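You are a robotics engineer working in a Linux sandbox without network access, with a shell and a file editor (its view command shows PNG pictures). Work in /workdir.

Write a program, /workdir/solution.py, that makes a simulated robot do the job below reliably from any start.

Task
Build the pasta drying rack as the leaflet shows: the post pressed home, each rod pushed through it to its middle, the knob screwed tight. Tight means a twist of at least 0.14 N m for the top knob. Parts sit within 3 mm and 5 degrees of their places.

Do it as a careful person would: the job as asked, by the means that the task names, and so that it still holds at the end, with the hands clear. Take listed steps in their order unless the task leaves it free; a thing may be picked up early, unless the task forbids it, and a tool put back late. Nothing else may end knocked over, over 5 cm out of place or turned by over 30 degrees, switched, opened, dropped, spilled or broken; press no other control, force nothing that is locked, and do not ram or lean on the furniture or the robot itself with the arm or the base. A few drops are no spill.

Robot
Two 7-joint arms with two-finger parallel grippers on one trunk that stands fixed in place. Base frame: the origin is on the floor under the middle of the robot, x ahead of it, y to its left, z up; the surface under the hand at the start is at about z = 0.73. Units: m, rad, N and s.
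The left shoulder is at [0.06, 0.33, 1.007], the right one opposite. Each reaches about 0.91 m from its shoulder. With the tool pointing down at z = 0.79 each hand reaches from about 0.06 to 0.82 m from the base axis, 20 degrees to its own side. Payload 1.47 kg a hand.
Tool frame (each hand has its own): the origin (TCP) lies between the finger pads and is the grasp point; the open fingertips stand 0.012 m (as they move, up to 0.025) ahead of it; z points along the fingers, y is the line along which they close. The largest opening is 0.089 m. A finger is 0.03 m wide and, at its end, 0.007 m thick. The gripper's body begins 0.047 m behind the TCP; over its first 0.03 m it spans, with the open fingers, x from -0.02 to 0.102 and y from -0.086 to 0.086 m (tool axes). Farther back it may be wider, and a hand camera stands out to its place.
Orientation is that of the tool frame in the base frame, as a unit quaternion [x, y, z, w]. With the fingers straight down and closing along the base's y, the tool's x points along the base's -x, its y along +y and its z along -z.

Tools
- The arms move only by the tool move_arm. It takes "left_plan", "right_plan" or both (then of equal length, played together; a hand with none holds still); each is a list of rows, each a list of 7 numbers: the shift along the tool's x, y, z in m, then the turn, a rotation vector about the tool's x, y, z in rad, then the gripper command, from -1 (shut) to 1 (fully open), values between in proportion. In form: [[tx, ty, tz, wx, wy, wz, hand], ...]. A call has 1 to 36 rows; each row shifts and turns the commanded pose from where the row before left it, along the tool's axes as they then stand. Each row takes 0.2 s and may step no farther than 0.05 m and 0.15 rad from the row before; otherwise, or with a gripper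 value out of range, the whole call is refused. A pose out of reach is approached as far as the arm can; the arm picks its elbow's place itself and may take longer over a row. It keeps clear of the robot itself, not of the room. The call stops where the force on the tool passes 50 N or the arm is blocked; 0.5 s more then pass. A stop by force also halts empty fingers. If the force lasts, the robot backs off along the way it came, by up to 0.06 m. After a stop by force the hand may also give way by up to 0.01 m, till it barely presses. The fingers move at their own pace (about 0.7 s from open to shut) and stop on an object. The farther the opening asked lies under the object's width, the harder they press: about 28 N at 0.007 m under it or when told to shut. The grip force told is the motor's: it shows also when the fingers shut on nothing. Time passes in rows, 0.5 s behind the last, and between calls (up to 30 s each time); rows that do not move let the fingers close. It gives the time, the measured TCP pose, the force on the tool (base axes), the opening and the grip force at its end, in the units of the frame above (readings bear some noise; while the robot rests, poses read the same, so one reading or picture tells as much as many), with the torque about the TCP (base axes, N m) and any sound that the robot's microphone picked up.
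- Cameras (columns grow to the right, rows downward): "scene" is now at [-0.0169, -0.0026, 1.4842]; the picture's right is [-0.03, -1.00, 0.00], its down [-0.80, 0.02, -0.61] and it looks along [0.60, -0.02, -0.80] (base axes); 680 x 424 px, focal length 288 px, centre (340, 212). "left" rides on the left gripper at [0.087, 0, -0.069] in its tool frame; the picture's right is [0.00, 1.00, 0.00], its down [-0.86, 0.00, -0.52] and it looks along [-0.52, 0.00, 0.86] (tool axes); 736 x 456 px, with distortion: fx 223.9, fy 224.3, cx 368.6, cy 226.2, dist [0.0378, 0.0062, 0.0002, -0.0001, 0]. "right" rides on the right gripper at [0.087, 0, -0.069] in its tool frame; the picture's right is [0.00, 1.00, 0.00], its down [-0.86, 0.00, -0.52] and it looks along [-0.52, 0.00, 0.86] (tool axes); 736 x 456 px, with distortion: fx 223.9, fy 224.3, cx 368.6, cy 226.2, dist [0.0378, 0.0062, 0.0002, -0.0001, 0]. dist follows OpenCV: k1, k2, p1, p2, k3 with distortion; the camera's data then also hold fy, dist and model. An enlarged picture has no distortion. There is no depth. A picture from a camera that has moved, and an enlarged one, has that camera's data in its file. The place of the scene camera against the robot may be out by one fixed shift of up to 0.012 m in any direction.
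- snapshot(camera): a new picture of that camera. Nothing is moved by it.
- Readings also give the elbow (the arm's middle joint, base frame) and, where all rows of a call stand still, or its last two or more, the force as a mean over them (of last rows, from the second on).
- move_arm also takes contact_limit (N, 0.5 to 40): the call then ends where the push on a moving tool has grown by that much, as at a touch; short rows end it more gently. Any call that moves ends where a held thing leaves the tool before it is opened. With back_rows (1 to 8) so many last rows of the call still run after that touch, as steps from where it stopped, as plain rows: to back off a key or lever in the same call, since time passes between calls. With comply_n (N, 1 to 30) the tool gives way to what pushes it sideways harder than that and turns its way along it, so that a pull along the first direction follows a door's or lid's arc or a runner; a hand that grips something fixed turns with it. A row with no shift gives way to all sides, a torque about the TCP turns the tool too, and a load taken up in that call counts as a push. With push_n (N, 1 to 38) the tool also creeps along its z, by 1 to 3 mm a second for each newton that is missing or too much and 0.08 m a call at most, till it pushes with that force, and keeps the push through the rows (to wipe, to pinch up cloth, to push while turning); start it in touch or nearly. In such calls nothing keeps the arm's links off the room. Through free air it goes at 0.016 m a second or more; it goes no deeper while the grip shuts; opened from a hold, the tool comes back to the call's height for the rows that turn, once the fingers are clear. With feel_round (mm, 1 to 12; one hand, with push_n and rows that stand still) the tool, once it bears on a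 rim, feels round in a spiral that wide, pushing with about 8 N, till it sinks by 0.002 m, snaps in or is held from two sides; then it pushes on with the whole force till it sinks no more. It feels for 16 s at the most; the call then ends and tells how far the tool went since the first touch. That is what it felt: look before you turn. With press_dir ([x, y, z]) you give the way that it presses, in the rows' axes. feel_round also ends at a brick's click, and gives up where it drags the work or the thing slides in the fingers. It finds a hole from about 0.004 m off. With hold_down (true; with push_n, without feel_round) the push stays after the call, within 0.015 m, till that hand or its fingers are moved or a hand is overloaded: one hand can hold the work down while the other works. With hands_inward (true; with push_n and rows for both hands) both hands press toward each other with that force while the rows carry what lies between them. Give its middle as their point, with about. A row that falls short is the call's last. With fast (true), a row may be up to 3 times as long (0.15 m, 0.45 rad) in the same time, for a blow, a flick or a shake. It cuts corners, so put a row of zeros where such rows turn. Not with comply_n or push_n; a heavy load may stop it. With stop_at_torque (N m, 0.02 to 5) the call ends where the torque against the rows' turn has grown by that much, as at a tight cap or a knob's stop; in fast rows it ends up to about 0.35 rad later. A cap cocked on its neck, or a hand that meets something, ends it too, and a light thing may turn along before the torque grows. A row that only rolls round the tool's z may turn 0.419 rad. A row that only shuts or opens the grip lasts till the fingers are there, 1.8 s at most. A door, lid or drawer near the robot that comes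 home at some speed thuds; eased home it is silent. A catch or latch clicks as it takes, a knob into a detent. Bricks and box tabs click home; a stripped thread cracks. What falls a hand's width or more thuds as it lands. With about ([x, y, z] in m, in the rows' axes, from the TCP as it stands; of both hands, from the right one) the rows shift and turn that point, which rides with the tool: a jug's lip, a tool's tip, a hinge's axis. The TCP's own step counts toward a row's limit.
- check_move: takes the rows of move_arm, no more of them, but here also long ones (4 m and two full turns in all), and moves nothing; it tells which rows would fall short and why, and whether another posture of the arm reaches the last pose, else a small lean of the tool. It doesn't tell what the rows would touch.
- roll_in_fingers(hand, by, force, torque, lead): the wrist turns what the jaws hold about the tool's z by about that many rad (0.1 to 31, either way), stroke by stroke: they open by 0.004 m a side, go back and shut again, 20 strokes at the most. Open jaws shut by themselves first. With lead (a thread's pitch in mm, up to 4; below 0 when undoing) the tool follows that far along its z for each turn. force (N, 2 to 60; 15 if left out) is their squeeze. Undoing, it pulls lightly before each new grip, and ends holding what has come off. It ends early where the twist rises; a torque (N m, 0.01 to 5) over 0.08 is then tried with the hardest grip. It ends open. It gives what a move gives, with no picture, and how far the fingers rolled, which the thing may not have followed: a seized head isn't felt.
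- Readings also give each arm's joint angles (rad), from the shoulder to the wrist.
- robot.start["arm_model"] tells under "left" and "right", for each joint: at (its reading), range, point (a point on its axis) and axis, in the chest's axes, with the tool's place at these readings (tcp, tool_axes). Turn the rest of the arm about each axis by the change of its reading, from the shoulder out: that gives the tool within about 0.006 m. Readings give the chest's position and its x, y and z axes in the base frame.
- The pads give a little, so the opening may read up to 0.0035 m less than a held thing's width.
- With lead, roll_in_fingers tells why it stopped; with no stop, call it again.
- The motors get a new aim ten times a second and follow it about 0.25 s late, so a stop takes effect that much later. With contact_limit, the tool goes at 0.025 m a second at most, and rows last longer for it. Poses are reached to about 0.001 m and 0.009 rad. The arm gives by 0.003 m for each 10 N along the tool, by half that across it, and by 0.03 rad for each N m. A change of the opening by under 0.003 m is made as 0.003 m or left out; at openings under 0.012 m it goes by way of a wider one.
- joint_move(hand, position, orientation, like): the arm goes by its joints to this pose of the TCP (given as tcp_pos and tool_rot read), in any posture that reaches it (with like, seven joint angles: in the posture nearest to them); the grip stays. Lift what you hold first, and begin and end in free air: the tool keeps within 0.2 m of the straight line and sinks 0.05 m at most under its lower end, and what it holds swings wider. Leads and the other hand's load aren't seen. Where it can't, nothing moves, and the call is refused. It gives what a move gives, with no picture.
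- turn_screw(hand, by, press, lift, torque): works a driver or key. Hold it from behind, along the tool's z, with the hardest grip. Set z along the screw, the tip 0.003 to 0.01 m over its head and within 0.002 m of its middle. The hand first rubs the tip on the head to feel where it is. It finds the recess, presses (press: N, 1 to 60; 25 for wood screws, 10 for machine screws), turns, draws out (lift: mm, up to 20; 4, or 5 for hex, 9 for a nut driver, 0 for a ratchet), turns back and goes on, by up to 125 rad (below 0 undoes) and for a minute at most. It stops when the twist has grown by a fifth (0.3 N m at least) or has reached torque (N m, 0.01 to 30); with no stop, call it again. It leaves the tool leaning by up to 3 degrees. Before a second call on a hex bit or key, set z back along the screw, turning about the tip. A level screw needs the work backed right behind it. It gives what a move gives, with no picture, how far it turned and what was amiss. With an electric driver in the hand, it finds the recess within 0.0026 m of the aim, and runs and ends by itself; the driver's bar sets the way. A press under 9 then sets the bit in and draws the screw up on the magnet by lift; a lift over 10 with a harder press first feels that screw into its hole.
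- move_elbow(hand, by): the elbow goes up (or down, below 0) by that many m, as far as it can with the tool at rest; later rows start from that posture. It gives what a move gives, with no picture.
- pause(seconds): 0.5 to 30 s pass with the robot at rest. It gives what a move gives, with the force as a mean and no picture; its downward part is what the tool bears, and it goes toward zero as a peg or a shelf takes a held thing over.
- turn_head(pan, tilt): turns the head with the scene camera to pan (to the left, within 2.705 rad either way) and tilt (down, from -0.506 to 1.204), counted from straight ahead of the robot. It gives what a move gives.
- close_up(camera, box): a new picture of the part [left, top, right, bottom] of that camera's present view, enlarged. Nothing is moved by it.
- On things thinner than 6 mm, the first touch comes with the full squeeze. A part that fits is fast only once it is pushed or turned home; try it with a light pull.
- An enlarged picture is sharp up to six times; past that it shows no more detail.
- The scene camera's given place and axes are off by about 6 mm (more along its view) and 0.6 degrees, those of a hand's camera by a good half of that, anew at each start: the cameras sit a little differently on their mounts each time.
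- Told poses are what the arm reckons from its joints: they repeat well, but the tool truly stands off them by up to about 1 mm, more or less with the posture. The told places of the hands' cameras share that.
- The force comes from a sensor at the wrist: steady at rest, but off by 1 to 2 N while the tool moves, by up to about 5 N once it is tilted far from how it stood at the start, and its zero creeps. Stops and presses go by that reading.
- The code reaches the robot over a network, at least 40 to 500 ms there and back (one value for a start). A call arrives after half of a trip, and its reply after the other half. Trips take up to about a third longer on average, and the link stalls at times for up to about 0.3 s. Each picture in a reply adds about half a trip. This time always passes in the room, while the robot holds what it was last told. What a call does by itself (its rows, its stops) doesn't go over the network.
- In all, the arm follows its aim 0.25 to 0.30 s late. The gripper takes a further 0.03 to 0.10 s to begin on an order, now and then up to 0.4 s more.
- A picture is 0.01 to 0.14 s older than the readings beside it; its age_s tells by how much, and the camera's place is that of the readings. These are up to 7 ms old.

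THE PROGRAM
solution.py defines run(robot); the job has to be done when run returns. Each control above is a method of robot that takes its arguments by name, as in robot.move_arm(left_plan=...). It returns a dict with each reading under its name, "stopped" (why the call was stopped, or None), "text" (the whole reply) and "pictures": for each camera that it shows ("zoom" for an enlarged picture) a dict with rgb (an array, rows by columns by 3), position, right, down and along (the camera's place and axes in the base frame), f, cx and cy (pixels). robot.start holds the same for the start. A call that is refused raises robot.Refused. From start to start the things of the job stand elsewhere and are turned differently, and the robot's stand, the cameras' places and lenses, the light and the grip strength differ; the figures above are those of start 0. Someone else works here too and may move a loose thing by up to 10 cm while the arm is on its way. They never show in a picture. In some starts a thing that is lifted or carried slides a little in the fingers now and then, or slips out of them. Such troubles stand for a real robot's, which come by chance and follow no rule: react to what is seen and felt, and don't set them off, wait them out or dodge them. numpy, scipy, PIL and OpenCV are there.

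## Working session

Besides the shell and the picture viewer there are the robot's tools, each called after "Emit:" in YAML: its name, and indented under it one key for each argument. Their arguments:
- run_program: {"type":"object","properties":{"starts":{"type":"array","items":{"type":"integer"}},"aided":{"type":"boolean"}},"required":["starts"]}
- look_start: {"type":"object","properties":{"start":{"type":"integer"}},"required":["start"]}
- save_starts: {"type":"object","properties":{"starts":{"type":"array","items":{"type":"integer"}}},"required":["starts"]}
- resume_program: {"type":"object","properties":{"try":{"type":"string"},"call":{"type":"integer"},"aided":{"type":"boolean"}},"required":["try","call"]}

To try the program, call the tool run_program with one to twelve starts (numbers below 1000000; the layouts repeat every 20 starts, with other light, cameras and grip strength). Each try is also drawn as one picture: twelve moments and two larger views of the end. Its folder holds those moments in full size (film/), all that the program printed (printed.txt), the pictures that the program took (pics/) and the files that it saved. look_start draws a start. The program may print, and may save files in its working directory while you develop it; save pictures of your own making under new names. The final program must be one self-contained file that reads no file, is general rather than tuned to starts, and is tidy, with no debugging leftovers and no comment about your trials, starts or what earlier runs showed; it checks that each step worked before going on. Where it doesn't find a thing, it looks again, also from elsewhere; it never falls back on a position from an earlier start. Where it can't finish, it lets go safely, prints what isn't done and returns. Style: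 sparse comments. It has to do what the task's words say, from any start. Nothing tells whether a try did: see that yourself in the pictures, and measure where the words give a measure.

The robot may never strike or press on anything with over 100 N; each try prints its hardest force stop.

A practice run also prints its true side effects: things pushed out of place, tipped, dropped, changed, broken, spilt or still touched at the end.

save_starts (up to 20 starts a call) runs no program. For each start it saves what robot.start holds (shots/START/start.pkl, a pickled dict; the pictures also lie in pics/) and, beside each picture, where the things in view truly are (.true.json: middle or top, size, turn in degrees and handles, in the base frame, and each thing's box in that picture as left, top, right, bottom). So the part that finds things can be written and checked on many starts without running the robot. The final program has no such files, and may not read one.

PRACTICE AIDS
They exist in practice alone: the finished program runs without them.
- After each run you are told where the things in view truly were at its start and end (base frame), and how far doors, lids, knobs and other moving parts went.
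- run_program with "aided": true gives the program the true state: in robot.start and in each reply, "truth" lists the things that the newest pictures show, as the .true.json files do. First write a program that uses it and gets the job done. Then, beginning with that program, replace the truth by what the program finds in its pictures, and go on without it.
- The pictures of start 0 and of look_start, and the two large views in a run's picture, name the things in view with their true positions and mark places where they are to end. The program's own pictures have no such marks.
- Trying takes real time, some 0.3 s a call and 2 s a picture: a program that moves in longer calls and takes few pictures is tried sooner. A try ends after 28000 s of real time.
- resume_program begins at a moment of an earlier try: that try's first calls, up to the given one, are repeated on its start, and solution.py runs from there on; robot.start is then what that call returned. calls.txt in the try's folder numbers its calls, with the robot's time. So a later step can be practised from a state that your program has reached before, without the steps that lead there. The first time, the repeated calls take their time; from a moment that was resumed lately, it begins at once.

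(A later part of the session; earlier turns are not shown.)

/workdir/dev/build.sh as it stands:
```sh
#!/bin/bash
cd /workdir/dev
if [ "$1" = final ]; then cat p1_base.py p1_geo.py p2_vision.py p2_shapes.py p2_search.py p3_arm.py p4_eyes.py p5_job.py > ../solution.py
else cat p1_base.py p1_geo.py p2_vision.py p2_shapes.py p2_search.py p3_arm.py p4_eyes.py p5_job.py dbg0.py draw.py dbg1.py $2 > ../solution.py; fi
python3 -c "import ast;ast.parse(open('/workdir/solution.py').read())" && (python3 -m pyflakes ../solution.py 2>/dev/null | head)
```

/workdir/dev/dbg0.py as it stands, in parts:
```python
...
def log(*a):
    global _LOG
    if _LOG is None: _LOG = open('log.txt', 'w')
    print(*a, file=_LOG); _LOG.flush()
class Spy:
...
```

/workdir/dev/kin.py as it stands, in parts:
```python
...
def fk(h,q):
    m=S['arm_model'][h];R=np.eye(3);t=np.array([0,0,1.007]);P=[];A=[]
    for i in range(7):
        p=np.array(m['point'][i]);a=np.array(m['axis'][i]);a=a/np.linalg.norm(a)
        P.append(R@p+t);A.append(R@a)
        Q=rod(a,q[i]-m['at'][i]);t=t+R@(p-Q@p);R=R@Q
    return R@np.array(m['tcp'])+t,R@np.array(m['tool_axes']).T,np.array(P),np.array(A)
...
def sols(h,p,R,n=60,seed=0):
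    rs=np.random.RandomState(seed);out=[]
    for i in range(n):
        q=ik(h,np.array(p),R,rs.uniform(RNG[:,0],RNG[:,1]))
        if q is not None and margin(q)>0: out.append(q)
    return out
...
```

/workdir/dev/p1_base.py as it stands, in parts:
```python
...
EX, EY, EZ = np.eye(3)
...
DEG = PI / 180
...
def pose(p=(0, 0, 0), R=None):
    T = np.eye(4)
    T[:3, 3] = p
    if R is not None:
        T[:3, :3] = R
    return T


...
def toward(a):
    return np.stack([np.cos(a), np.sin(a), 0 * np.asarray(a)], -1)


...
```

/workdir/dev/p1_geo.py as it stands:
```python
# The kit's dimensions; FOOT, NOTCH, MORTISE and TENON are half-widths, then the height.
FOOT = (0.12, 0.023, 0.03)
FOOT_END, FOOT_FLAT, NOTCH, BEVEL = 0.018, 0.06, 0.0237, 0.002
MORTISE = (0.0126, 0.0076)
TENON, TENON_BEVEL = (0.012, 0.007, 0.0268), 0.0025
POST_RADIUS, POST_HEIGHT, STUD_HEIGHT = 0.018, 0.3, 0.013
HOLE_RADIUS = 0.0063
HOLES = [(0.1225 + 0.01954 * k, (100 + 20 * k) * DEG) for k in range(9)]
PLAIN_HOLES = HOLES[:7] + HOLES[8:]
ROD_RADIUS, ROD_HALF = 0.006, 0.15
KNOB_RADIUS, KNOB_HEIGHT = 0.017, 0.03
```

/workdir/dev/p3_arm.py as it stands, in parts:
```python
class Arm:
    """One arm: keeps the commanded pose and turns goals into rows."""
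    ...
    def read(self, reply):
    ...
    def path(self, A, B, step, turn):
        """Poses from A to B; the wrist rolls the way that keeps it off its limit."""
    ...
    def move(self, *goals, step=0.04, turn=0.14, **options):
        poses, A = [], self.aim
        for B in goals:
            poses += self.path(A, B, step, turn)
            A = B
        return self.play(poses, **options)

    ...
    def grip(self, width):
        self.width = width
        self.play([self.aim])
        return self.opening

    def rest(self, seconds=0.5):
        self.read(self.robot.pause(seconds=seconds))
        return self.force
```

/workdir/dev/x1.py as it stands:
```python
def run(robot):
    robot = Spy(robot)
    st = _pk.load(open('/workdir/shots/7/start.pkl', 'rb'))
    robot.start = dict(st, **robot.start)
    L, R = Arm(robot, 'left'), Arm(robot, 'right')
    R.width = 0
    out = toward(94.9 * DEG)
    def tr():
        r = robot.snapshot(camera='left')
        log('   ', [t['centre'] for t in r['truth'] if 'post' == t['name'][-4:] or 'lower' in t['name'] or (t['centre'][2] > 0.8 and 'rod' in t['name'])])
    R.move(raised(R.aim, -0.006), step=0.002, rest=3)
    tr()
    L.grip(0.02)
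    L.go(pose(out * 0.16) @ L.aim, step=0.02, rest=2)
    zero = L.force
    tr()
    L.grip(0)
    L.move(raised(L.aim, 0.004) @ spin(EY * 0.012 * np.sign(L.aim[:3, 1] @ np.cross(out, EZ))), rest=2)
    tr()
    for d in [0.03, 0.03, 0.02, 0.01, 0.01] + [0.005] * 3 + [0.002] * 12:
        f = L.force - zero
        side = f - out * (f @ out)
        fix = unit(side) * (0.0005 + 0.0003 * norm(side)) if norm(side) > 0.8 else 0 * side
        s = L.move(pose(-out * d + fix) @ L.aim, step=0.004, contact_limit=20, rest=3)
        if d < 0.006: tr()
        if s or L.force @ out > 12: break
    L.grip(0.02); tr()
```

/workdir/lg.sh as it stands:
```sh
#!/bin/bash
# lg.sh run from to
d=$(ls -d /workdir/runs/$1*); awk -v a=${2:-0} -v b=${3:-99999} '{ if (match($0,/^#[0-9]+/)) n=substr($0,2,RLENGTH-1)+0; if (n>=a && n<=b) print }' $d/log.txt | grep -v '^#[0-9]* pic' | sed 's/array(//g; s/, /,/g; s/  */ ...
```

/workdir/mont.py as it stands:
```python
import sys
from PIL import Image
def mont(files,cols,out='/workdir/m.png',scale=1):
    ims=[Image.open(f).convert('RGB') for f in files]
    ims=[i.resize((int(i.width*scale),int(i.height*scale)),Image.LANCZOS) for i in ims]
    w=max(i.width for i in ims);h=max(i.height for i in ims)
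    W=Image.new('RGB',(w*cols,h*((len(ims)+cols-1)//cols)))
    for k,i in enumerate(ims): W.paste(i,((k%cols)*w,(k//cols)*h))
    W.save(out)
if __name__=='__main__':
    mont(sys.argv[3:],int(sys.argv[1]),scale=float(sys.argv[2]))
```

```bash
cd /workdir && ./lg.sh 011 | sed 's/q=\[[^]]*\]//; s/contact_limit=20//; s/op=[^ ]*//' | awk '/^#/{printf "\n%s",$0; next}{printf "%s",$0}'
```

```text
#1 t=274.4 R n=7 p=[0.4829,-0.0719,1.0461] F=[-2.17,0.14,11.14] T=[-0.05,0.26,-0.03]    [[0.482,-0.071,0.745],[0.471,0.054,0.881],[0.483,-0.071,0.903]]
#3 t=275.8 L n=1 p=[0.474,0.0211,0.8959] F=[-0.06,-0.07,-0.31] T=[-0.01,-0.03,0.0]   
#4 t=278.4 L n=10 p=[0.4608,0.1807,0.8956] F=[-0.28,0.0,-0.16] T=[0.05,-0.07,0.0]    [[0.482,-0.071,0.745],[0.471,0.054,0.879],[0.483,-0.071,0.903]]
#6 t=279.8 L n=1 p=[0.4605,0.1804,0.8958] F=[-0.18,-0.4,-0.03] T=[0.04,-0.06,0.02]   
#7 t=281.0 L n=3 p=[0.4606,0.1806,0.8997] F=[-0.28,-0.06,-0.68] T=[0.16,-0.02,-0.01]    [[0.482,-0.071,0.745],[0.472,0.055,0.881],[0.483,-0.071,0.903]]
#9 t=284.1 L n=11  p=[0.4628,0.1504,0.8997] F=[-0.18,-0.18,-0.35] T=[0.09,-0.04,0.01]   
#10 t=287.1 L n=11  p=[0.4653,0.1205,0.9001] F=[-0.11,-0.22,-0.49] T=[0.06,-0.02,0.03]   
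#11 t=289.3 L n=8  p=[0.4674,0.1008,0.9001] F=[-0.14,-0.16,-0.46] T=[0.02,-0.02,-0.01]   
#12 t=291.2 L n=6  p=[0.4679,0.091,0.9003] F=[0.49,-0.08,-0.51] T=[0.06,-0.06,0.22]   
#13 t=293.1 L n=6  p=[0.4691,0.0807,0.9005] F=[0.24,0.09,-0.13] T=[0.04,-0.06,0.09]   
#14 t=294.8 L n=5  p=[0.4697,0.0757,0.9001] F=[0.33,0.38,-0.07] T=[0.03,-0.03,0.11]    [[0.483,-0.071,0.745],[0.48,-0.05,0.882],[0.483,-0.071,0.903]]
#16 t=296.7 L n=5  p=[0.4702,0.0705,0.9] F=[0.39,-0.19,-0.37] T=[0.0,-0.05,0.09]    [[0.483,-0.071,0.745],[0.481,-0.056,0.882],[0.483,-0.071,0.903]]
#18 t=298.6 L n=5  p=[0.4707,0.0652,0.9001] F=[0.16,-0.14,-0.35] T=[0.05,-0.04,0.07]    [[0.483,-0.071,0.745],[0.481,-0.061,0.882],[0.483,-0.071,0.903]]
#20 t=300.4 L n=4  p=[0.4707,0.0635,0.9] F=[0.45,0.11,0.24] T=[-0.02,-0.03,0.11]    [[0.483,-0.071,0.745],[0.481,-0.062,0.882],[0.483,-0.071,0.903]]
#22 t=302.1 L n=4  p=[0.4712,0.0615,0.8999] F=[-0.01,-0.08,-0.02] T=[-0.01,-0.02,0.02]    [[0.483,-0.071,0.745],[0.482,-0.064,0.882],[0.483,-0.071,0.903]]
#24 t=303.8 L n=4  p=[0.4717,0.0594,0.9001] F=[-0.18,-0.03,-0.3] T=[0.04,0.01,-0.02]    [[0.483,-0.071,0.745],[0.482,-0.067,0.882],[0.483,-0.071,0.903]]
#26 t=305.6 L n=4  p=[0.4717,0.057,0.9002] F=[0.25,-0.03,-0.36] T=[0.04,-0.02,0.06]    [[0.483,-0.071,0.745],[0.482,-0.069,0.882],[0.483,-0.071,0.903]]
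#28 t=307.3 L n=4  p=[0.4722,0.0552,0.9001] F=[-0.15,-0.03,-0.32] T=[0.03,-0.03,0.0]    [[0.483,-0.071,0.745],[0.482,-0.071,0.882],[0.483,-0.071,0.903]]
#30 t=309.1 L n=4  p=[0.472,0.0531,0.9005] F=[0.15,0.04,-0.47] T=[0.03,-0.03,0.05]    [[0.483,-0.071,0.745],[0.482,-0.073,0.882],[0.483,-0.071,0.903]]
#32 t=311.0 L n=4  p=[0.4727,0.0512,0.9002] F=[-0.13,0.02,-0.3] T=[0.02,-0.02,-0.01]    [[0.483,-0.071,0.745],[0.483,-0.075,0.882],[0.483,-0.071,0.903]]
#34 t=312.8 L n=4  p=[0.4724,0.0494,0.9004] F=[0.17,0.01,-0.33] T=[0.03,-0.01,0.02]    [[0.483,-0.071,0.745],[0.483,-0.077,0.882],[0.483,-0.071,0.903]]
#36 t=314.5 L n=4  p=[0.4731,0.0472,0.9002] F=[-0.17,-0.09,-0.26] T=[0.04,-0.02,-0.01]    [[0.483,-0.071,0.745],[0.483,-0.079,0.883],[0.483,-0.071,0.903]]
#38 t=316.4 L n=4  p=[0.4728,0.0452,0.9006] F=[0.04,-0.12,-0.41] T=[0.05,0.01,0.01]    [[0.483,-0.071,0.745],[0.483,-0.081,0.883],[0.483,-0.071,0.903]]
#40 t=318.1 L n=4  p=[0.4729,0.0433,0.9005] F=[0.29,0.5,0.24] T=[0.01,-0.05,0.07]    [[0.483,-0.071,0.745],[0.483,-0.083,0.883],[0.483,-0.071,0.903]]
#42 t=319.9 L n=4  p=[0.4734,0.0409,0.9004] F=[-0.17,0.05,0.82] T=[-0.12,-0.05,0.02]    [[0.483,-0.071,0.745],[0.484,-0.085,0.883],[0.483,-0.071,0.903]]
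#44 t=321.2 L n=1 p=[0.4734,0.0407,0.9] F=[-0.18,-0.15,0.25] T=[0.0,-0.04,-0.01]    [[0.483,-0.071,0.745],[0.484,-0.085,0.882],[0.483,-0.071,0.903]]
```

```bash
cd /workdir && sed -n '1,2p;200,204p' runs/011_start7/calls.txt; cat > dev/x1.py <<'E'
def run(robot):
    robot = Spy(robot)
    st = _pk.load(open('/workdir/shots/7/start.pkl', 'rb'))
    robot.start = dict(st, **robot.start)
    L, R = Arm(robot, 'left'), Arm(robot, 'right')
    R.width = 0
    out = toward(94.9 * DEG)
    def tr():
        r = robot.snapshot(camera='left')
        log('   ', [t['centre'] for t in r['truth'] if 'post' == t['name'][-4:] or 'lower' in t['name'] or (t['centre'][2] > 0.8 and 'rod' in t['name'])])
    L.grip(0.02); L.rest(3); tr()
    L.grip(0)
    for d in [-0.002] * 5 + [0.002] * 8 + [-0.002] * 3:
        s = L.move(pose(-out * d) @ L.aim, step=0.004, contact_limit=20, rest=3)
    tr()
    L.grip(0.02); tr()
    robot.snapshot(camera='right')
E
dev/build.sh dev x1.py
```

```text
1 5.5 s move_arm
2 10.9 s move_arm
200 305.6 s move_arm
201 305.7 s snapshot
202 307.3 s move_arm
203 307.5 s snapshot
204 309.1 s move_arm
```

Emit:
resume_program:
  try: "011_start7"
  call: 202
  aided: true

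```text
start 7: the program ran to its end; ended at 339 s after 24 calls; force stops 0; side effects: pasta post is still touched; picture: runs/012_start7/film.png
truly, at the start (base frame, m): lower rack foot middle [0.52, -0.096, 0.745], turned -89.0 degrees; notched cross foot middle [0.516, -0.421, 0.753], turned -90.0 degrees; drying rod middle [0.49, 0.364, 0.754], turned 0.0 degrees; drying rod middle [0.49, 0.334, 0.754], turned 0.0 degrees; drying rod middle [0.49, 0.304, 0.754], turned 0.0 degrees; drying rod middle [0.49, 0.274, 0.754], turned 0.0 degrees; drying rod middle [0.49, 0.244, 0.754], turned 0.0 degrees; drying rod middle [0.49, 0.214, 0.754], turned 0.0 degrees; drying rod middle [0.49, 0.186, 0.754], turned 0.0 degrees; drying rod middle [0.49, 0.154, 0.754], turned 0.0 degrees; drying rod middle [0.49, 0.124, 0.754], turned 0.0 degrees; drilled post middle [0.479, -0.328, 0.762], turned -90.0 degrees; top knob middle [0.349, -0.452, 0.753], turned -105.0 degrees; post board middle [0.476, -0.366, 0.744], turned -90.0 degrees; rod board middle [0.49, 0.245, 0.741], turned -90.0 degrees; pasta rack leaflet middle [0.854, -0.044, 0.863], turned -91.0 degrees
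truly, at the end (base frame, m): lower rack foot middle [0.483, -0.071, 0.745], turned -5.0 degrees; notched cross foot middle [0.483, -0.07, 0.745], turned -5.0 degrees; drying rod middle [0.49, 0.364, 0.754], turned 0.0 degrees; drying rod middle [0.49, 0.334, 0.754], turned 0.0 degrees; drying rod middle [0.49, 0.304, 0.754], turned 0.0 degrees; drying rod middle [0.49, 0.274, 0.754], turned 0.0 degrees; drying rod middle [0.49, 0.244, 0.754], turned 0.0 degrees; drying rod middle [0.49, 0.214, 0.754], turned 0.0 degrees; drying rod middle [0.49, 0.186, 0.754], turned 0.0 degrees; drying rod middle [0.49, 0.156, 0.754], turned 0.0 degrees; drying rod middle [0.483, -0.071, 0.882], turned 95.0 degrees; drilled post middle [0.483, -0.071, 0.903], turned -5.0 degrees; rod board middle [0.49, 0.245, 0.741], turned -90.0 degrees; pasta rack leaflet middle [0.854, -0.044, 0.863], turned -91.0 degrees; post board middle [0.476, -0.366, 0.744], turned -90.0 degrees
```

```bash
cd /workdir && ./lg.sh 012 | sed 's/q=\[[^]]*\]//; s/contact_limit=20//; s/op=[^ ]*//' | awk '/^#/{printf "\n%s",$0; next}{printf "%s",$0}'; python3 mont.py 2 0.9 $(ls runs/012_start7/pics/*.png | tail -2)
```

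```text
#1 t=308.4 L n=1 p=[0.472,0.0553,0.9002] F=[-0.16,0.04,-0.14] T=[-0.02,-0.02,-0.01]   
#2 t=312.1 pause L n=0 seconds=3 p=[0.472,0.0553,0.9002] F=[-0.13,0.04,-0.11] T=[0.0,0.0,-0.01]   
#2 t=312.1 pause R n=0 seconds=3 p=[0.4831,-0.0722,1.0458] F=[-1.88,0.23,11.13] T=[-0.02,0.2,-0.03]    [[0.483,-0.071,0.745],[0.482,-0.071,0.882],[0.483,-0.071,0.903]]
#4 t=313.5 L n=1 p=[0.4718,0.0552,0.9003] F=[-0.11,-0.07,-0.08] T=[0.0,-0.01,-0.01]   
#5 t=315.0 L n=4  p=[0.4719,0.0572,0.9006] F=[-0.09,0.02,-0.2] T=[0.01,0.0,-0.01]   
#6 t=316.5 L n=4  p=[0.4716,0.0595,0.9002] F=[0.11,-0.07,0.29] T=[-0.01,-0.01,0.01]   
#7 t=317.9 L n=4  p=[0.4715,0.0616,0.9003] F=[-0.1,-0.03,-0.15] T=[-0.01,-0.02,-0.02]   
#8 t=319.4 L n=4  p=[0.4715,0.0635,0.9006] F=[-0.17,-0.19,-0.25] T=[0.09,-0.02,-0.01]   
#9 t=320.9 L n=4  p=[0.4714,0.0655,0.9004] F=[-0.14,-0.12,-0.2] T=[0.06,-0.02,-0.01]   
#10 t=322.4 L n=4  p=[0.4711,0.0635,0.9006] F=[0.1,-0.08,-0.21] T=[0.03,-0.03,0.03]   
#11 t=323.9 L n=4  p=[0.4717,0.0616,0.9006] F=[-0.13,-0.09,-0.11] T=[0.05,0.0,-0.02]   
#12 t=325.4 L n=4  p=[0.4717,0.0595,0.9004] F=[-0.04,-0.29,-0.17] T=[0.06,-0.04,0.03]   
#13 t=326.9 L n=4  p=[0.4717,0.0569,0.9] F=[0.16,-0.16,0.14] T=[-0.03,-0.01,0.04]   
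#14 t=328.3 L n=4  p=[0.4717,0.0556,0.9002] F=[0.22,0.01,-0.18] T=[0.03,-0.02,0.06]   
#15 t=329.8 L n=4  p=[0.4724,0.0535,0.9001] F=[-0.19,-0.18,-0.22] T=[0.06,-0.04,-0.01]   
#16 t=331.3 L n=4  p=[0.4723,0.0515,0.9002] F=[0.14,-0.17,-0.24] T=[0.05,-0.01,0.02]   
#17 t=332.8 L n=4  p=[0.4724,0.0493,0.9002] F=[-0.17,-0.25,-0.14] T=[0.07,-0.03,-0.01]   
#18 t=334.3 L n=4  p=[0.4724,0.0515,0.9004] F=[-0.2,-0.27,-0.17] T=[0.07,-0.01,-0.02]   
#19 t=335.8 L n=4  p=[0.4723,0.053,0.9003] F=[-0.22,-0.27,-0.07] T=[0.09,-0.02,-0.01]   
#20 t=337.2 L n=4  p=[0.4722,0.0553,0.9002] F=[-0.15,-0.16,-0.2] T=[0.08,-0.02,-0.01]    [[0.483,-0.071,0.745],[0.483,-0.071,0.882],[0.483,-0.071,0.903]]
#22 t=338.6 L n=1 p=[0.472,0.0553,0.9003] F=[-0.14,-0.18,-0.21] T=[0.03,-0.04,-0.01]    [[0.483,-0.071,0.745],[0.483,-0.071,0.882],[0.483,-0.071,0.903]]
```

View /workdir/m.png

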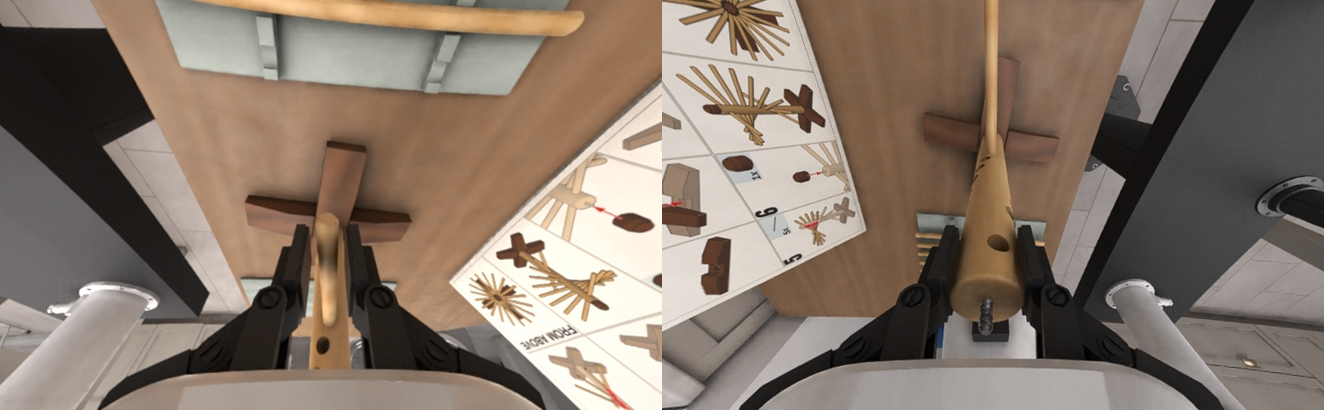

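```bash
cd /workdir && python3 - <<'E'
s=open('dev/x1.py').read()
a=s.index("    L.grip(0.02); L.rest(3)")
s=s[:a]+'''    L.width = 0
    def go(d, z=0): L.move(pose(-out * d + EZ * z) @ L.aim, step=0.002, contact_limit=20, rest=3)
    for z in (0.003, 0.0045, -0.005):
        log('==== z', z)
        go(-0.008); go(0, z)
        for i in range(5):
            go(0.003 if i < 2 else 0.002)
        tr()
        go(0, -z)
        for i in range(4): go(-0.004)
        tr()
        go((L.tcp[:3, 3] - [0.472, 0.0553, 0.9]) @ out)
'''
open('dev/x1.py','w').write(s)
E
dev/build.sh dev x1.py
```

```text
(no output)
```

Emit:
resume_program:
  try: "011_start7"
  call: 202
  aided: true

```text
start 7: the program ran to its end; ended at 380 s after 45 calls; force stops 0; side effects: pasta post is still touched; pasta rod is still touched; picture: runs/013_start7/film.png
truly, at the start (base frame, m): lower rack foot middle [0.52, -0.096, 0.745], turned -89.0 degrees; notched cross foot middle [0.516, -0.421, 0.753], turned -90.0 degrees; drying rod middle [0.49, 0.364, 0.754], turned 0.0 degrees; drying rod middle [0.49, 0.334, 0.754], turned 0.0 degrees; drying rod middle [0.49, 0.304, 0.754], turned 0.0 degrees; drying rod middle [0.49, 0.274, 0.754], turned 0.0 degrees; drying rod middle [0.49, 0.244, 0.754], turned 0.0 degrees; drying rod middle [0.49, 0.214, 0.754], turned 0.0 degrees; drying rod middle [0.49, 0.186, 0.754], turned 0.0 degrees; drying rod middle [0.49, 0.154, 0.754], turned 0.0 degrees; drying rod middle [0.49, 0.124, 0.754], turned 0.0 degrees; drilled post middle [0.479, -0.328, 0.762], turned -90.0 degrees; top knob middle [0.349, -0.452, 0.753], turned -105.0 degrees; post board middle [0.476, -0.366, 0.744], turned -90.0 degrees; rod board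 middle [0.49, 0.245, 0.741], turned -90.0 degrees; pasta rack leaflet middle [0.854, -0.044, 0.863], turned -91.0 degrees
truly, at the end (base frame, m): lower rack foot middle [0.484, -0.074, 0.745], turned -5.0 degrees; notched cross foot middle [0.484, -0.074, 0.745], turned -5.0 degrees; drying rod middle [0.49, 0.364, 0.754], turned 0.0 degrees; drying rod middle [0.49, 0.334, 0.754], turned 0.0 degrees; drying rod middle [0.49, 0.304, 0.754], turned 0.0 degrees; drying rod middle [0.49, 0.274, 0.754], turned 0.0 degrees; drying rod middle [0.49, 0.244, 0.754], turned 0.0 degrees; drying rod middle [0.49, 0.214, 0.754], turned 0.0 degrees; drying rod middle [0.49, 0.186, 0.754], turned 0.0 degrees; drying rod middle [0.49, 0.156, 0.754], turned 0.0 degrees; drying rod middle [0.483, -0.07, 0.883], turned 95.0 degrees; drilled post middle [0.484, -0.073, 0.904], turned -5.0 degrees; rod board middle [0.49, 0.245, 0.741], turned -90.0 degrees; pasta rack leaflet middle [0.854, -0.044, 0.863], turned -91.0 degrees; post board middle [0.476, -0.366, 0.744], turned -90.0 degrees
```

```bash
cd /workdir && ./lg.sh 013 | sed 's/q=\[[^]]*\]//; s/contact_limit=20//; s/op=[^ ]*//; s/ t=[0-9.]* L n=[0-9]*//; s/T=\[[^]]*\]//' | awk '/^#/{printf "\n%s",$0; next}{printf "%s",$0}'
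```

```text
==== z 0.003
#1  p=[0.4716,0.0637,0.9] F=[-0.17,-0.1,-0.37]    
#2  p=[0.4712,0.0638,0.9018] F=[0.28,-0.16,-2.07]    
#3  p=[0.4715,0.0608,0.9028] F=[0.0,-0.3,-1.3]    
#4  p=[0.472,0.0577,0.9027] F=[-0.09,-0.13,-0.71]    
#5  p=[0.4716,0.0554,0.9029] F=[0.13,-0.01,-0.59]    
#6  p=[0.4722,0.0534,0.9028] F=[-0.04,-0.02,-0.46]    
#7  p=[0.4725,0.0517,0.9027] F=[-0.16,-0.11,-0.4]     [[0.483,-0.071,0.745],[0.483,-0.074,0.883],[0.483,-0.071,0.903]]
#9  p=[0.4726,0.0515,0.9009] F=[-0.64,0.43,2.37]    
#10  p=[0.4721,0.0546,0.9004] F=[-0.24,-0.88,2.09]    
#11  p=[0.4718,0.0595,0.9005] F=[-0.21,-0.13,0.46]    
#12  p=[0.4714,0.0635,0.9006] F=[-0.11,-0.1,-0.38]    
#13  p=[0.4714,0.0671,0.9005] F=[-0.15,-0.23,-0.52]     [[0.483,-0.071,0.745],[0.482,-0.059,0.882],[0.483,-0.071,0.903]]
#15  p=[0.4722,0.0558,0.9004] F=[-0.21,-0.15,-0.03]    ==== z 0.0045
#16  p=[0.4717,0.064,0.9006] F=[-0.11,-0.26,-0.3]    
#17  p=[0.4712,0.0644,0.9041] F=[0.24,-0.41,-2.54]    
#18  p=[0.4715,0.0612,0.9045] F=[0.0,-0.02,-1.2]    
#19  p=[0.472,0.058,0.9043] F=[-0.23,-0.22,-0.61]    
#20  p=[0.4716,0.0557,0.9042] F=[0.09,-0.23,-0.56]    
#21  p=[0.4716,0.0536,0.9044] F=[0.17,-0.26,-0.38]    
#22  p=[0.4722,0.0513,0.9042] F=[-0.04,-0.05,-0.36]     [[0.483,-0.071,0.745],[0.483,-0.075,0.883],[0.483,-0.071,0.903]]
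#24  p=[0.4725,0.0513,0.9015] F=[-0.46,-0.89,2.54]    
#25  p=[0.472,0.0553,0.9006] F=[0.13,-0.4,1.92]    
#26  p=[0.4714,0.0595,0.9003] F=[-0.13,-0.9,1.26]    
#27  p=[0.4716,0.0641,0.9007] F=[-0.2,-0.13,-0.13]    
#28  p=[0.4713,0.0678,0.9009] F=[-0.1,-0.21,-0.36]     [[0.483,-0.071,0.745],[0.482,-0.058,0.882],[0.483,-0.071,0.903]]
#30  p=[0.4722,0.0553,0.9009] F=[-0.16,-0.16,-0.43]    ==== z -0.005
#31  p=[0.4713,0.0632,0.9012] F=[-0.15,-0.23,-0.41]    
#32  p=[0.4721,0.063,0.8993] F=[-1.54,1.18,5.69]    
#33  p=[0.4726,0.0628,0.8994] F=[-2.55,5.61,6.88]    
#34  p=[0.4731,0.0617,0.8994] F=[-2.92,8.52,7.77]    
#35  p=[0.4733,0.0603,0.8992] F=[-2.55,9.43,7.14]    
#36  p=[0.4733,0.0599,0.8993] F=[-2.92,11.26,7.06]    
#37  p=[0.474,0.058,0.8991] F=[-3.33,11.68,6.93]     [[0.484,-0.074,0.745],[0.484,-0.068,0.882],[0.484,-0.074,0.903]]
#39  p=[0.4724,0.051,0.9001] F=[1.11,-0.96,-1.41]    
#40  p=[0.4723,0.0548,0.9003] F=[0.62,-0.2,-0.65]    
#41  p=[0.4717,0.0593,0.9006] F=[0.93,-0.28,-0.52]    
#42  p=[0.4717,0.0633,0.9009] F=[0.33,-0.4,-0.61]    
#43  p=[0.4718,0.0667,0.9008] F=[-0.06,-0.21,-0.42]     [[0.484,-0.074,0.745],[0.482,-0.059,0.883],[0.484,-0.073,0.904]]
#45  p=[0.4723,0.0554,0.9009] F=[0.44,0.09,-0.53]    
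```

```bash
cd /workdir && python3 - <<'E'
s=open('dev/x1.py').read()
a=s.index("    for z in (0.003")
s=s[:a]+'''    for z in (-0.0015, -0.003):
        log('==== z', z)
        go(-0.005); go(0, z)
        for i in range(9):
            go(0.002)
            if L.tcp[1, 3] < 0.051: break
        tr()
        go(-0.001, -z); tr()
        for i in range(5): go(-0.003)
        tr()
        go((L.tcp[:3, 3] - [0.472, 0.0553, 0.9]) @ out)
'''
open('dev/x1.py','w').write(s)
E
dev/build.sh dev x1.py
```

```text
(no output)
```

Emit:
resume_program:
  try: "011_start7"
  call: 202
  aided: true

```text
start 7: the program ran to its end; ended at 368 s after 41 calls; force stops 0; side effects: pasta post is still touched; pasta rod is still touched; picture: runs/014_start7/film.png
truly, at the start (base frame, m): lower rack foot middle [0.52, -0.096, 0.745], turned -89.0 degrees; notched cross foot middle [0.516, -0.421, 0.753], turned -90.0 degrees; drying rod middle [0.49, 0.364, 0.754], turned 0.0 degrees; drying rod middle [0.49, 0.334, 0.754], turned 0.0 degrees; drying rod middle [0.49, 0.304, 0.754], turned 0.0 degrees; drying rod middle [0.49, 0.274, 0.754], turned 0.0 degrees; drying rod middle [0.49, 0.244, 0.754], turned 0.0 degrees; drying rod middle [0.49, 0.214, 0.754], turned 0.0 degrees; drying rod middle [0.49, 0.186, 0.754], turned 0.0 degrees; drying rod middle [0.49, 0.154, 0.754], turned 0.0 degrees; drying rod middle [0.49, 0.124, 0.754], turned 0.0 degrees; drilled post middle [0.479, -0.328, 0.762], turned -90.0 degrees; top knob middle [0.349, -0.452, 0.753], turned -105.0 degrees; post board middle [0.476, -0.366, 0.744], turned -90.0 degrees; rod board middle [0.49, 0.245, 0.741], turned -90.0 degrees; pasta rack leaflet middle [0.854,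 -0.044, 0.863], turned -91.0 degrees
truly, at the end (base frame, m): lower rack foot middle [0.484, -0.077, 0.745], turned -5.0 degrees; notched cross foot middle [0.484, -0.076, 0.745], turned -5.0 degrees; drying rod middle [0.49, 0.364, 0.754], turned 0.0 degrees; drying rod middle [0.49, 0.334, 0.754], turned 0.0 degrees; drying rod middle [0.49, 0.304, 0.754], turned 0.0 degrees; drying rod middle [0.49, 0.274, 0.754], turned 0.0 degrees; drying rod middle [0.49, 0.244, 0.754], turned 0.0 degrees; drying rod middle [0.49, 0.214, 0.754], turned 0.0 degrees; drying rod middle [0.49, 0.186, 0.754], turned 0.0 degrees; drying rod middle [0.49, 0.156, 0.754], turned 0.0 degrees; drying rod middle [0.484, -0.07, 0.883], turned 95.0 degrees; drilled post middle [0.484, -0.074, 0.904], turned -4.0 degrees; rod board middle [0.49, 0.245, 0.741], turned -90.0 degrees; pasta rack leaflet middle [0.854, -0.044, 0.863], turned -91.0 degrees; post board middle [0.476, -0.366, 0.744], turned -90.0 degrees
```

```bash
cd /workdir && ./lg.sh 014 | sed 's/q=\[[^]]*\]//; s/contact_limit=20//; s/op=[^ ]*//; s/ t=[0-9.]* L n=[0-9]*//; s/T=\[[^]]*\]//' | awk '/^#/{printf "\n%s",$0; next}{printf "%s",$0}'
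```

```text
==== z -0.0015
#1  p=[0.4718,0.0601,0.9001] F=[-0.25,-0.03,-0.35]    
#2  p=[0.4719,0.06,0.8995] F=[-0.2,0.23,1.92]    
#3  p=[0.4718,0.0599,0.8996] F=[-0.58,3.09,3.02]    
#4  p=[0.4723,0.0588,0.8997] F=[-1.26,4.78,3.1]    
#5  p=[0.4722,0.0572,0.8997] F=[-1.2,5.66,2.96]    
#6  p=[0.4723,0.0559,0.8998] F=[-1.31,6.32,3.08]    
#7  p=[0.4726,0.0543,0.9001] F=[-1.39,6.19,3.08]    
#8  p=[0.4734,0.0527,0.9] F=[-2.46,7.4,3.82]    
#9  p=[0.4736,0.0523,0.8999] F=[-2.95,9.37,5.88]    
#10  p=[0.4736,0.0505,0.8998] F=[-3.04,10.66,6.2]     [[0.483,-0.072,0.745],[0.484,-0.075,0.882],[0.483,-0.072,0.903]]
#12  p=[0.4733,0.0443,0.8998] F=[0.3,0.45,0.04]     [[0.483,-0.072,0.745],[0.484,-0.081,0.883],[0.483,-0.072,0.903]]
#14  p=[0.4732,0.0482,0.8997] F=[-0.09,-0.15,-0.45]    
#15  p=[0.4727,0.0508,0.8998] F=[0.07,-0.19,-0.62]    
#16  p=[0.4724,0.0544,0.8999] F=[-0.02,-0.26,-0.63]    
#17  p=[0.4718,0.0567,0.9] F=[0.78,-0.38,-0.49]    
#18  p=[0.4715,0.0602,0.8996] F=[0.06,-0.12,-0.41]     [[0.483,-0.072,0.745],[0.482,-0.066,0.882],[0.483,-0.072,0.903]]
#20  p=[0.4721,0.0549,0.8998] F=[0.14,-0.2,-0.51]    ==== z -0.003
#21  p=[0.4718,0.0599,0.8997] F=[-0.02,-0.15,-0.39]    
#22  p=[0.4723,0.0598,0.8991] F=[-0.78,0.38,3.03]    
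#23  p=[0.4727,0.0595,0.8992] F=[-1.69,2.97,4.21]    
#24  p=[0.4728,0.0591,0.8992] F=[-2.12,4.7,4.41]    
#25  p=[0.4733,0.0587,0.8994] F=[-3.24,7.6,4.98]    
#26  p=[0.4732,0.0583,0.8995] F=[-2.98,9.24,6.57]    
#27  p=[0.4741,0.0572,0.8994] F=[-3.28,11.24,6.8]    
#28  p=[0.4741,0.056,0.8994] F=[-3.07,12.15,6.74]    
#29  p=[0.4743,0.0539,0.8988] F=[-2.56,12.2,5.72]    
#30  p=[0.4742,0.053,0.899] F=[-3.35,14.51,6.27]    
#31  p=[0.4746,0.0454,0.8985] F=[-0.91,6.0,4.01]     [[0.485,-0.077,0.745],[0.485,-0.08,0.883],[0.485,-0.075,0.904]]
#33  p=[0.4731,0.043,0.8992] F=[1.85,-0.67,-1.28]     [[0.485,-0.077,0.745],[0.485,-0.082,0.883],[0.485,-0.074,0.904]]
#35  p=[0.4736,0.0463,0.8995] F=[0.78,-0.09,-0.8]    
#36  p=[0.4726,0.0484,0.8995] F=[1.16,-0.01,-0.63]    
#37  p=[0.4722,0.0515,0.8997] F=[1.57,-0.8,-0.53]    
#38  p=[0.4727,0.055,0.8993] F=[0.68,-0.42,-0.51]    
#39  p=[0.4721,0.0582,0.8998] F=[0.95,-0.46,-0.64]     [[0.484,-0.077,0.745],[0.483,-0.068,0.883],[0.484,-0.074,0.904]]
#41  p=[0.4721,0.0551,0.9] F=[1.02,0.07,-0.43]    
```

```bash
cd /workdir
python3 - <<'E'
import sys; sys.path.insert(0,'dev')
from kin import *
np.set_printoptions(precision=2,suppress=True,linewidth=200)
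for h,sg in(('right',-1),('left',1)):
    s=[q for q in sols(h,(0.39,0.45*sg,1.05),np.diag([1.,-1,-1]),150) if q[5]>0 and abs(q[4])<1.5 and abs(q[0])<2 and abs(q[2])<2]
    s.sort(key=lambda q:fk(h,q)[2][3][1]*sg)
    for q in s[::max(1,len(s)//8)]: print(h,q,fk(h,q)[2][3])
print(fk('right',[-1.4,-0.8,1.3,1.7,0.8,1.7,1.4])[2][3])
E
```

```text
right [-1.43 -0.7   0.79  2.2   0.48  1.49 -0.82] [ 0.07 -0.17  1.25]
right [-1.12 -0.55  0.6   2.21  0.3   1.41 -0.65] [ 0.04 -0.21  1.28]
right [-0.75 -0.46  0.32  2.22  0.14  1.37 -0.49] [ 0.01 -0.26  1.29]
right [-0.47 -0.44  0.1   2.22  0.04  1.35 -0.39] [-0.01 -0.29  1.29]
right [ 0.51 -0.58 -0.65  2.21 -0.35  1.42 -0.01] [-0.04 -0.42  1.27]
right [ 0.86 -0.78 -0.84  2.18 -0.56  1.55  0.2 ] [-0.03 -0.49  1.24]
right [ 1.09 -0.99 -0.9   2.16 -0.72  1.7   0.37] [-0.01 -0.55  1.19]
right [ 1.88 -1.74 -0.58  2.05 -1.17  2.52  0.9 ] [ 0.18 -0.6   1.  ]
right [ 1.82 -1.7  -0.62  2.05 -1.15  2.45  0.87] [ 0.16 -0.61  1.01]
left [-1.43 -0.7   0.79  2.19  0.47  1.49 -0.82] [0.07 0.17 1.26]
left [-1.12 -0.55  0.6   2.21  0.3   1.41 -0.65] [0.04 0.21 1.28]
left [-0.75 -0.46  0.32  2.22  0.14  1.37 -0.49] [0.01 0.26 1.29]
left [-0.47 -0.44  0.1   2.22  0.04  1.35 -0.39] [-0.01  0.29  1.29]
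left [ 0.51 -0.58 -0.65  2.21 -0.35  1.42 -0.01] [-0.04  0.42  1.27]
left [ 0.86 -0.78 -0.84  2.18 -0.56  1.55  0.2 ] [-0.03  0.49  1.24]
left [ 1.09 -0.99 -0.9   2.16 -0.72  1.7   0.37] [-0.01  0.55  1.19]
left [ 1.88 -1.74 -0.58  2.05 -1.17  2.52  0.9 ] [0.18 0.6  1.  ]
left [ 1.82 -1.7  -0.62  2.05 -1.15  2.45  0.87] [0.16 0.61 1.01]
[ 0.08 -0.12  1.22]
```

```bash
cd /workdir && ls dev && cat dev/build.sh && wc -l dev/*.py
```

```text
build.sh
col.py
dbg0.py
dbg1.py
draw.py
g1.py
g2.py
g3.py
g4.py
kin.py
lib0.py
p1_base.py
p1_geo.py
p2_search.py
p2_shapes.py
p2_vision.py
p3_arm.py
p4_eyes.py
p5_job.py
t1.py
t2.py
t3.py
x1.py
#!/bin/bash
cd /workdir/dev
if [ "$1" = final ]; then cat p1_base.py p1_geo.py p2_vision.py p2_shapes.py p2_search.py p3_arm.py p4_eyes.py p5_job.py > ../solution.py
else cat p1_base.py p1_geo.py p2_vision.py p2_shapes.py p2_search.py p3_arm.py p4_eyes.py p5_job.py dbg0.py draw.py dbg1.py $2 > ../solution.py; fi
python3 -c "import ast;ast.parse(open('/workdir/solution.py').read())" && (python3 -m pyflakes ../solution.py 2>/dev/null | head)
   27 dev/col.py
   35 dev/dbg0.py
   38 dev/dbg1.py
   17 dev/draw.py
   16 dev/g1.py
   22 dev/g2.py
   40 dev/g3.py
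   40 dev/g4.py
   51 dev/kin.py
   50 dev/lib0.py
   74 dev/p1_base.py
   13 dev/p1_geo.py
  127 dev/p2_search.py
  146 dev/p2_shapes.py
  200 dev/p2_vision.py
  103 dev/p3_arm.py
   41 dev/p4_eyes.py
  327 dev/p5_job.py
   20 dev/t1.py
   30 dev/t2.py
   22 dev/t3.py
   23 dev/x1.py
 1462 total
```

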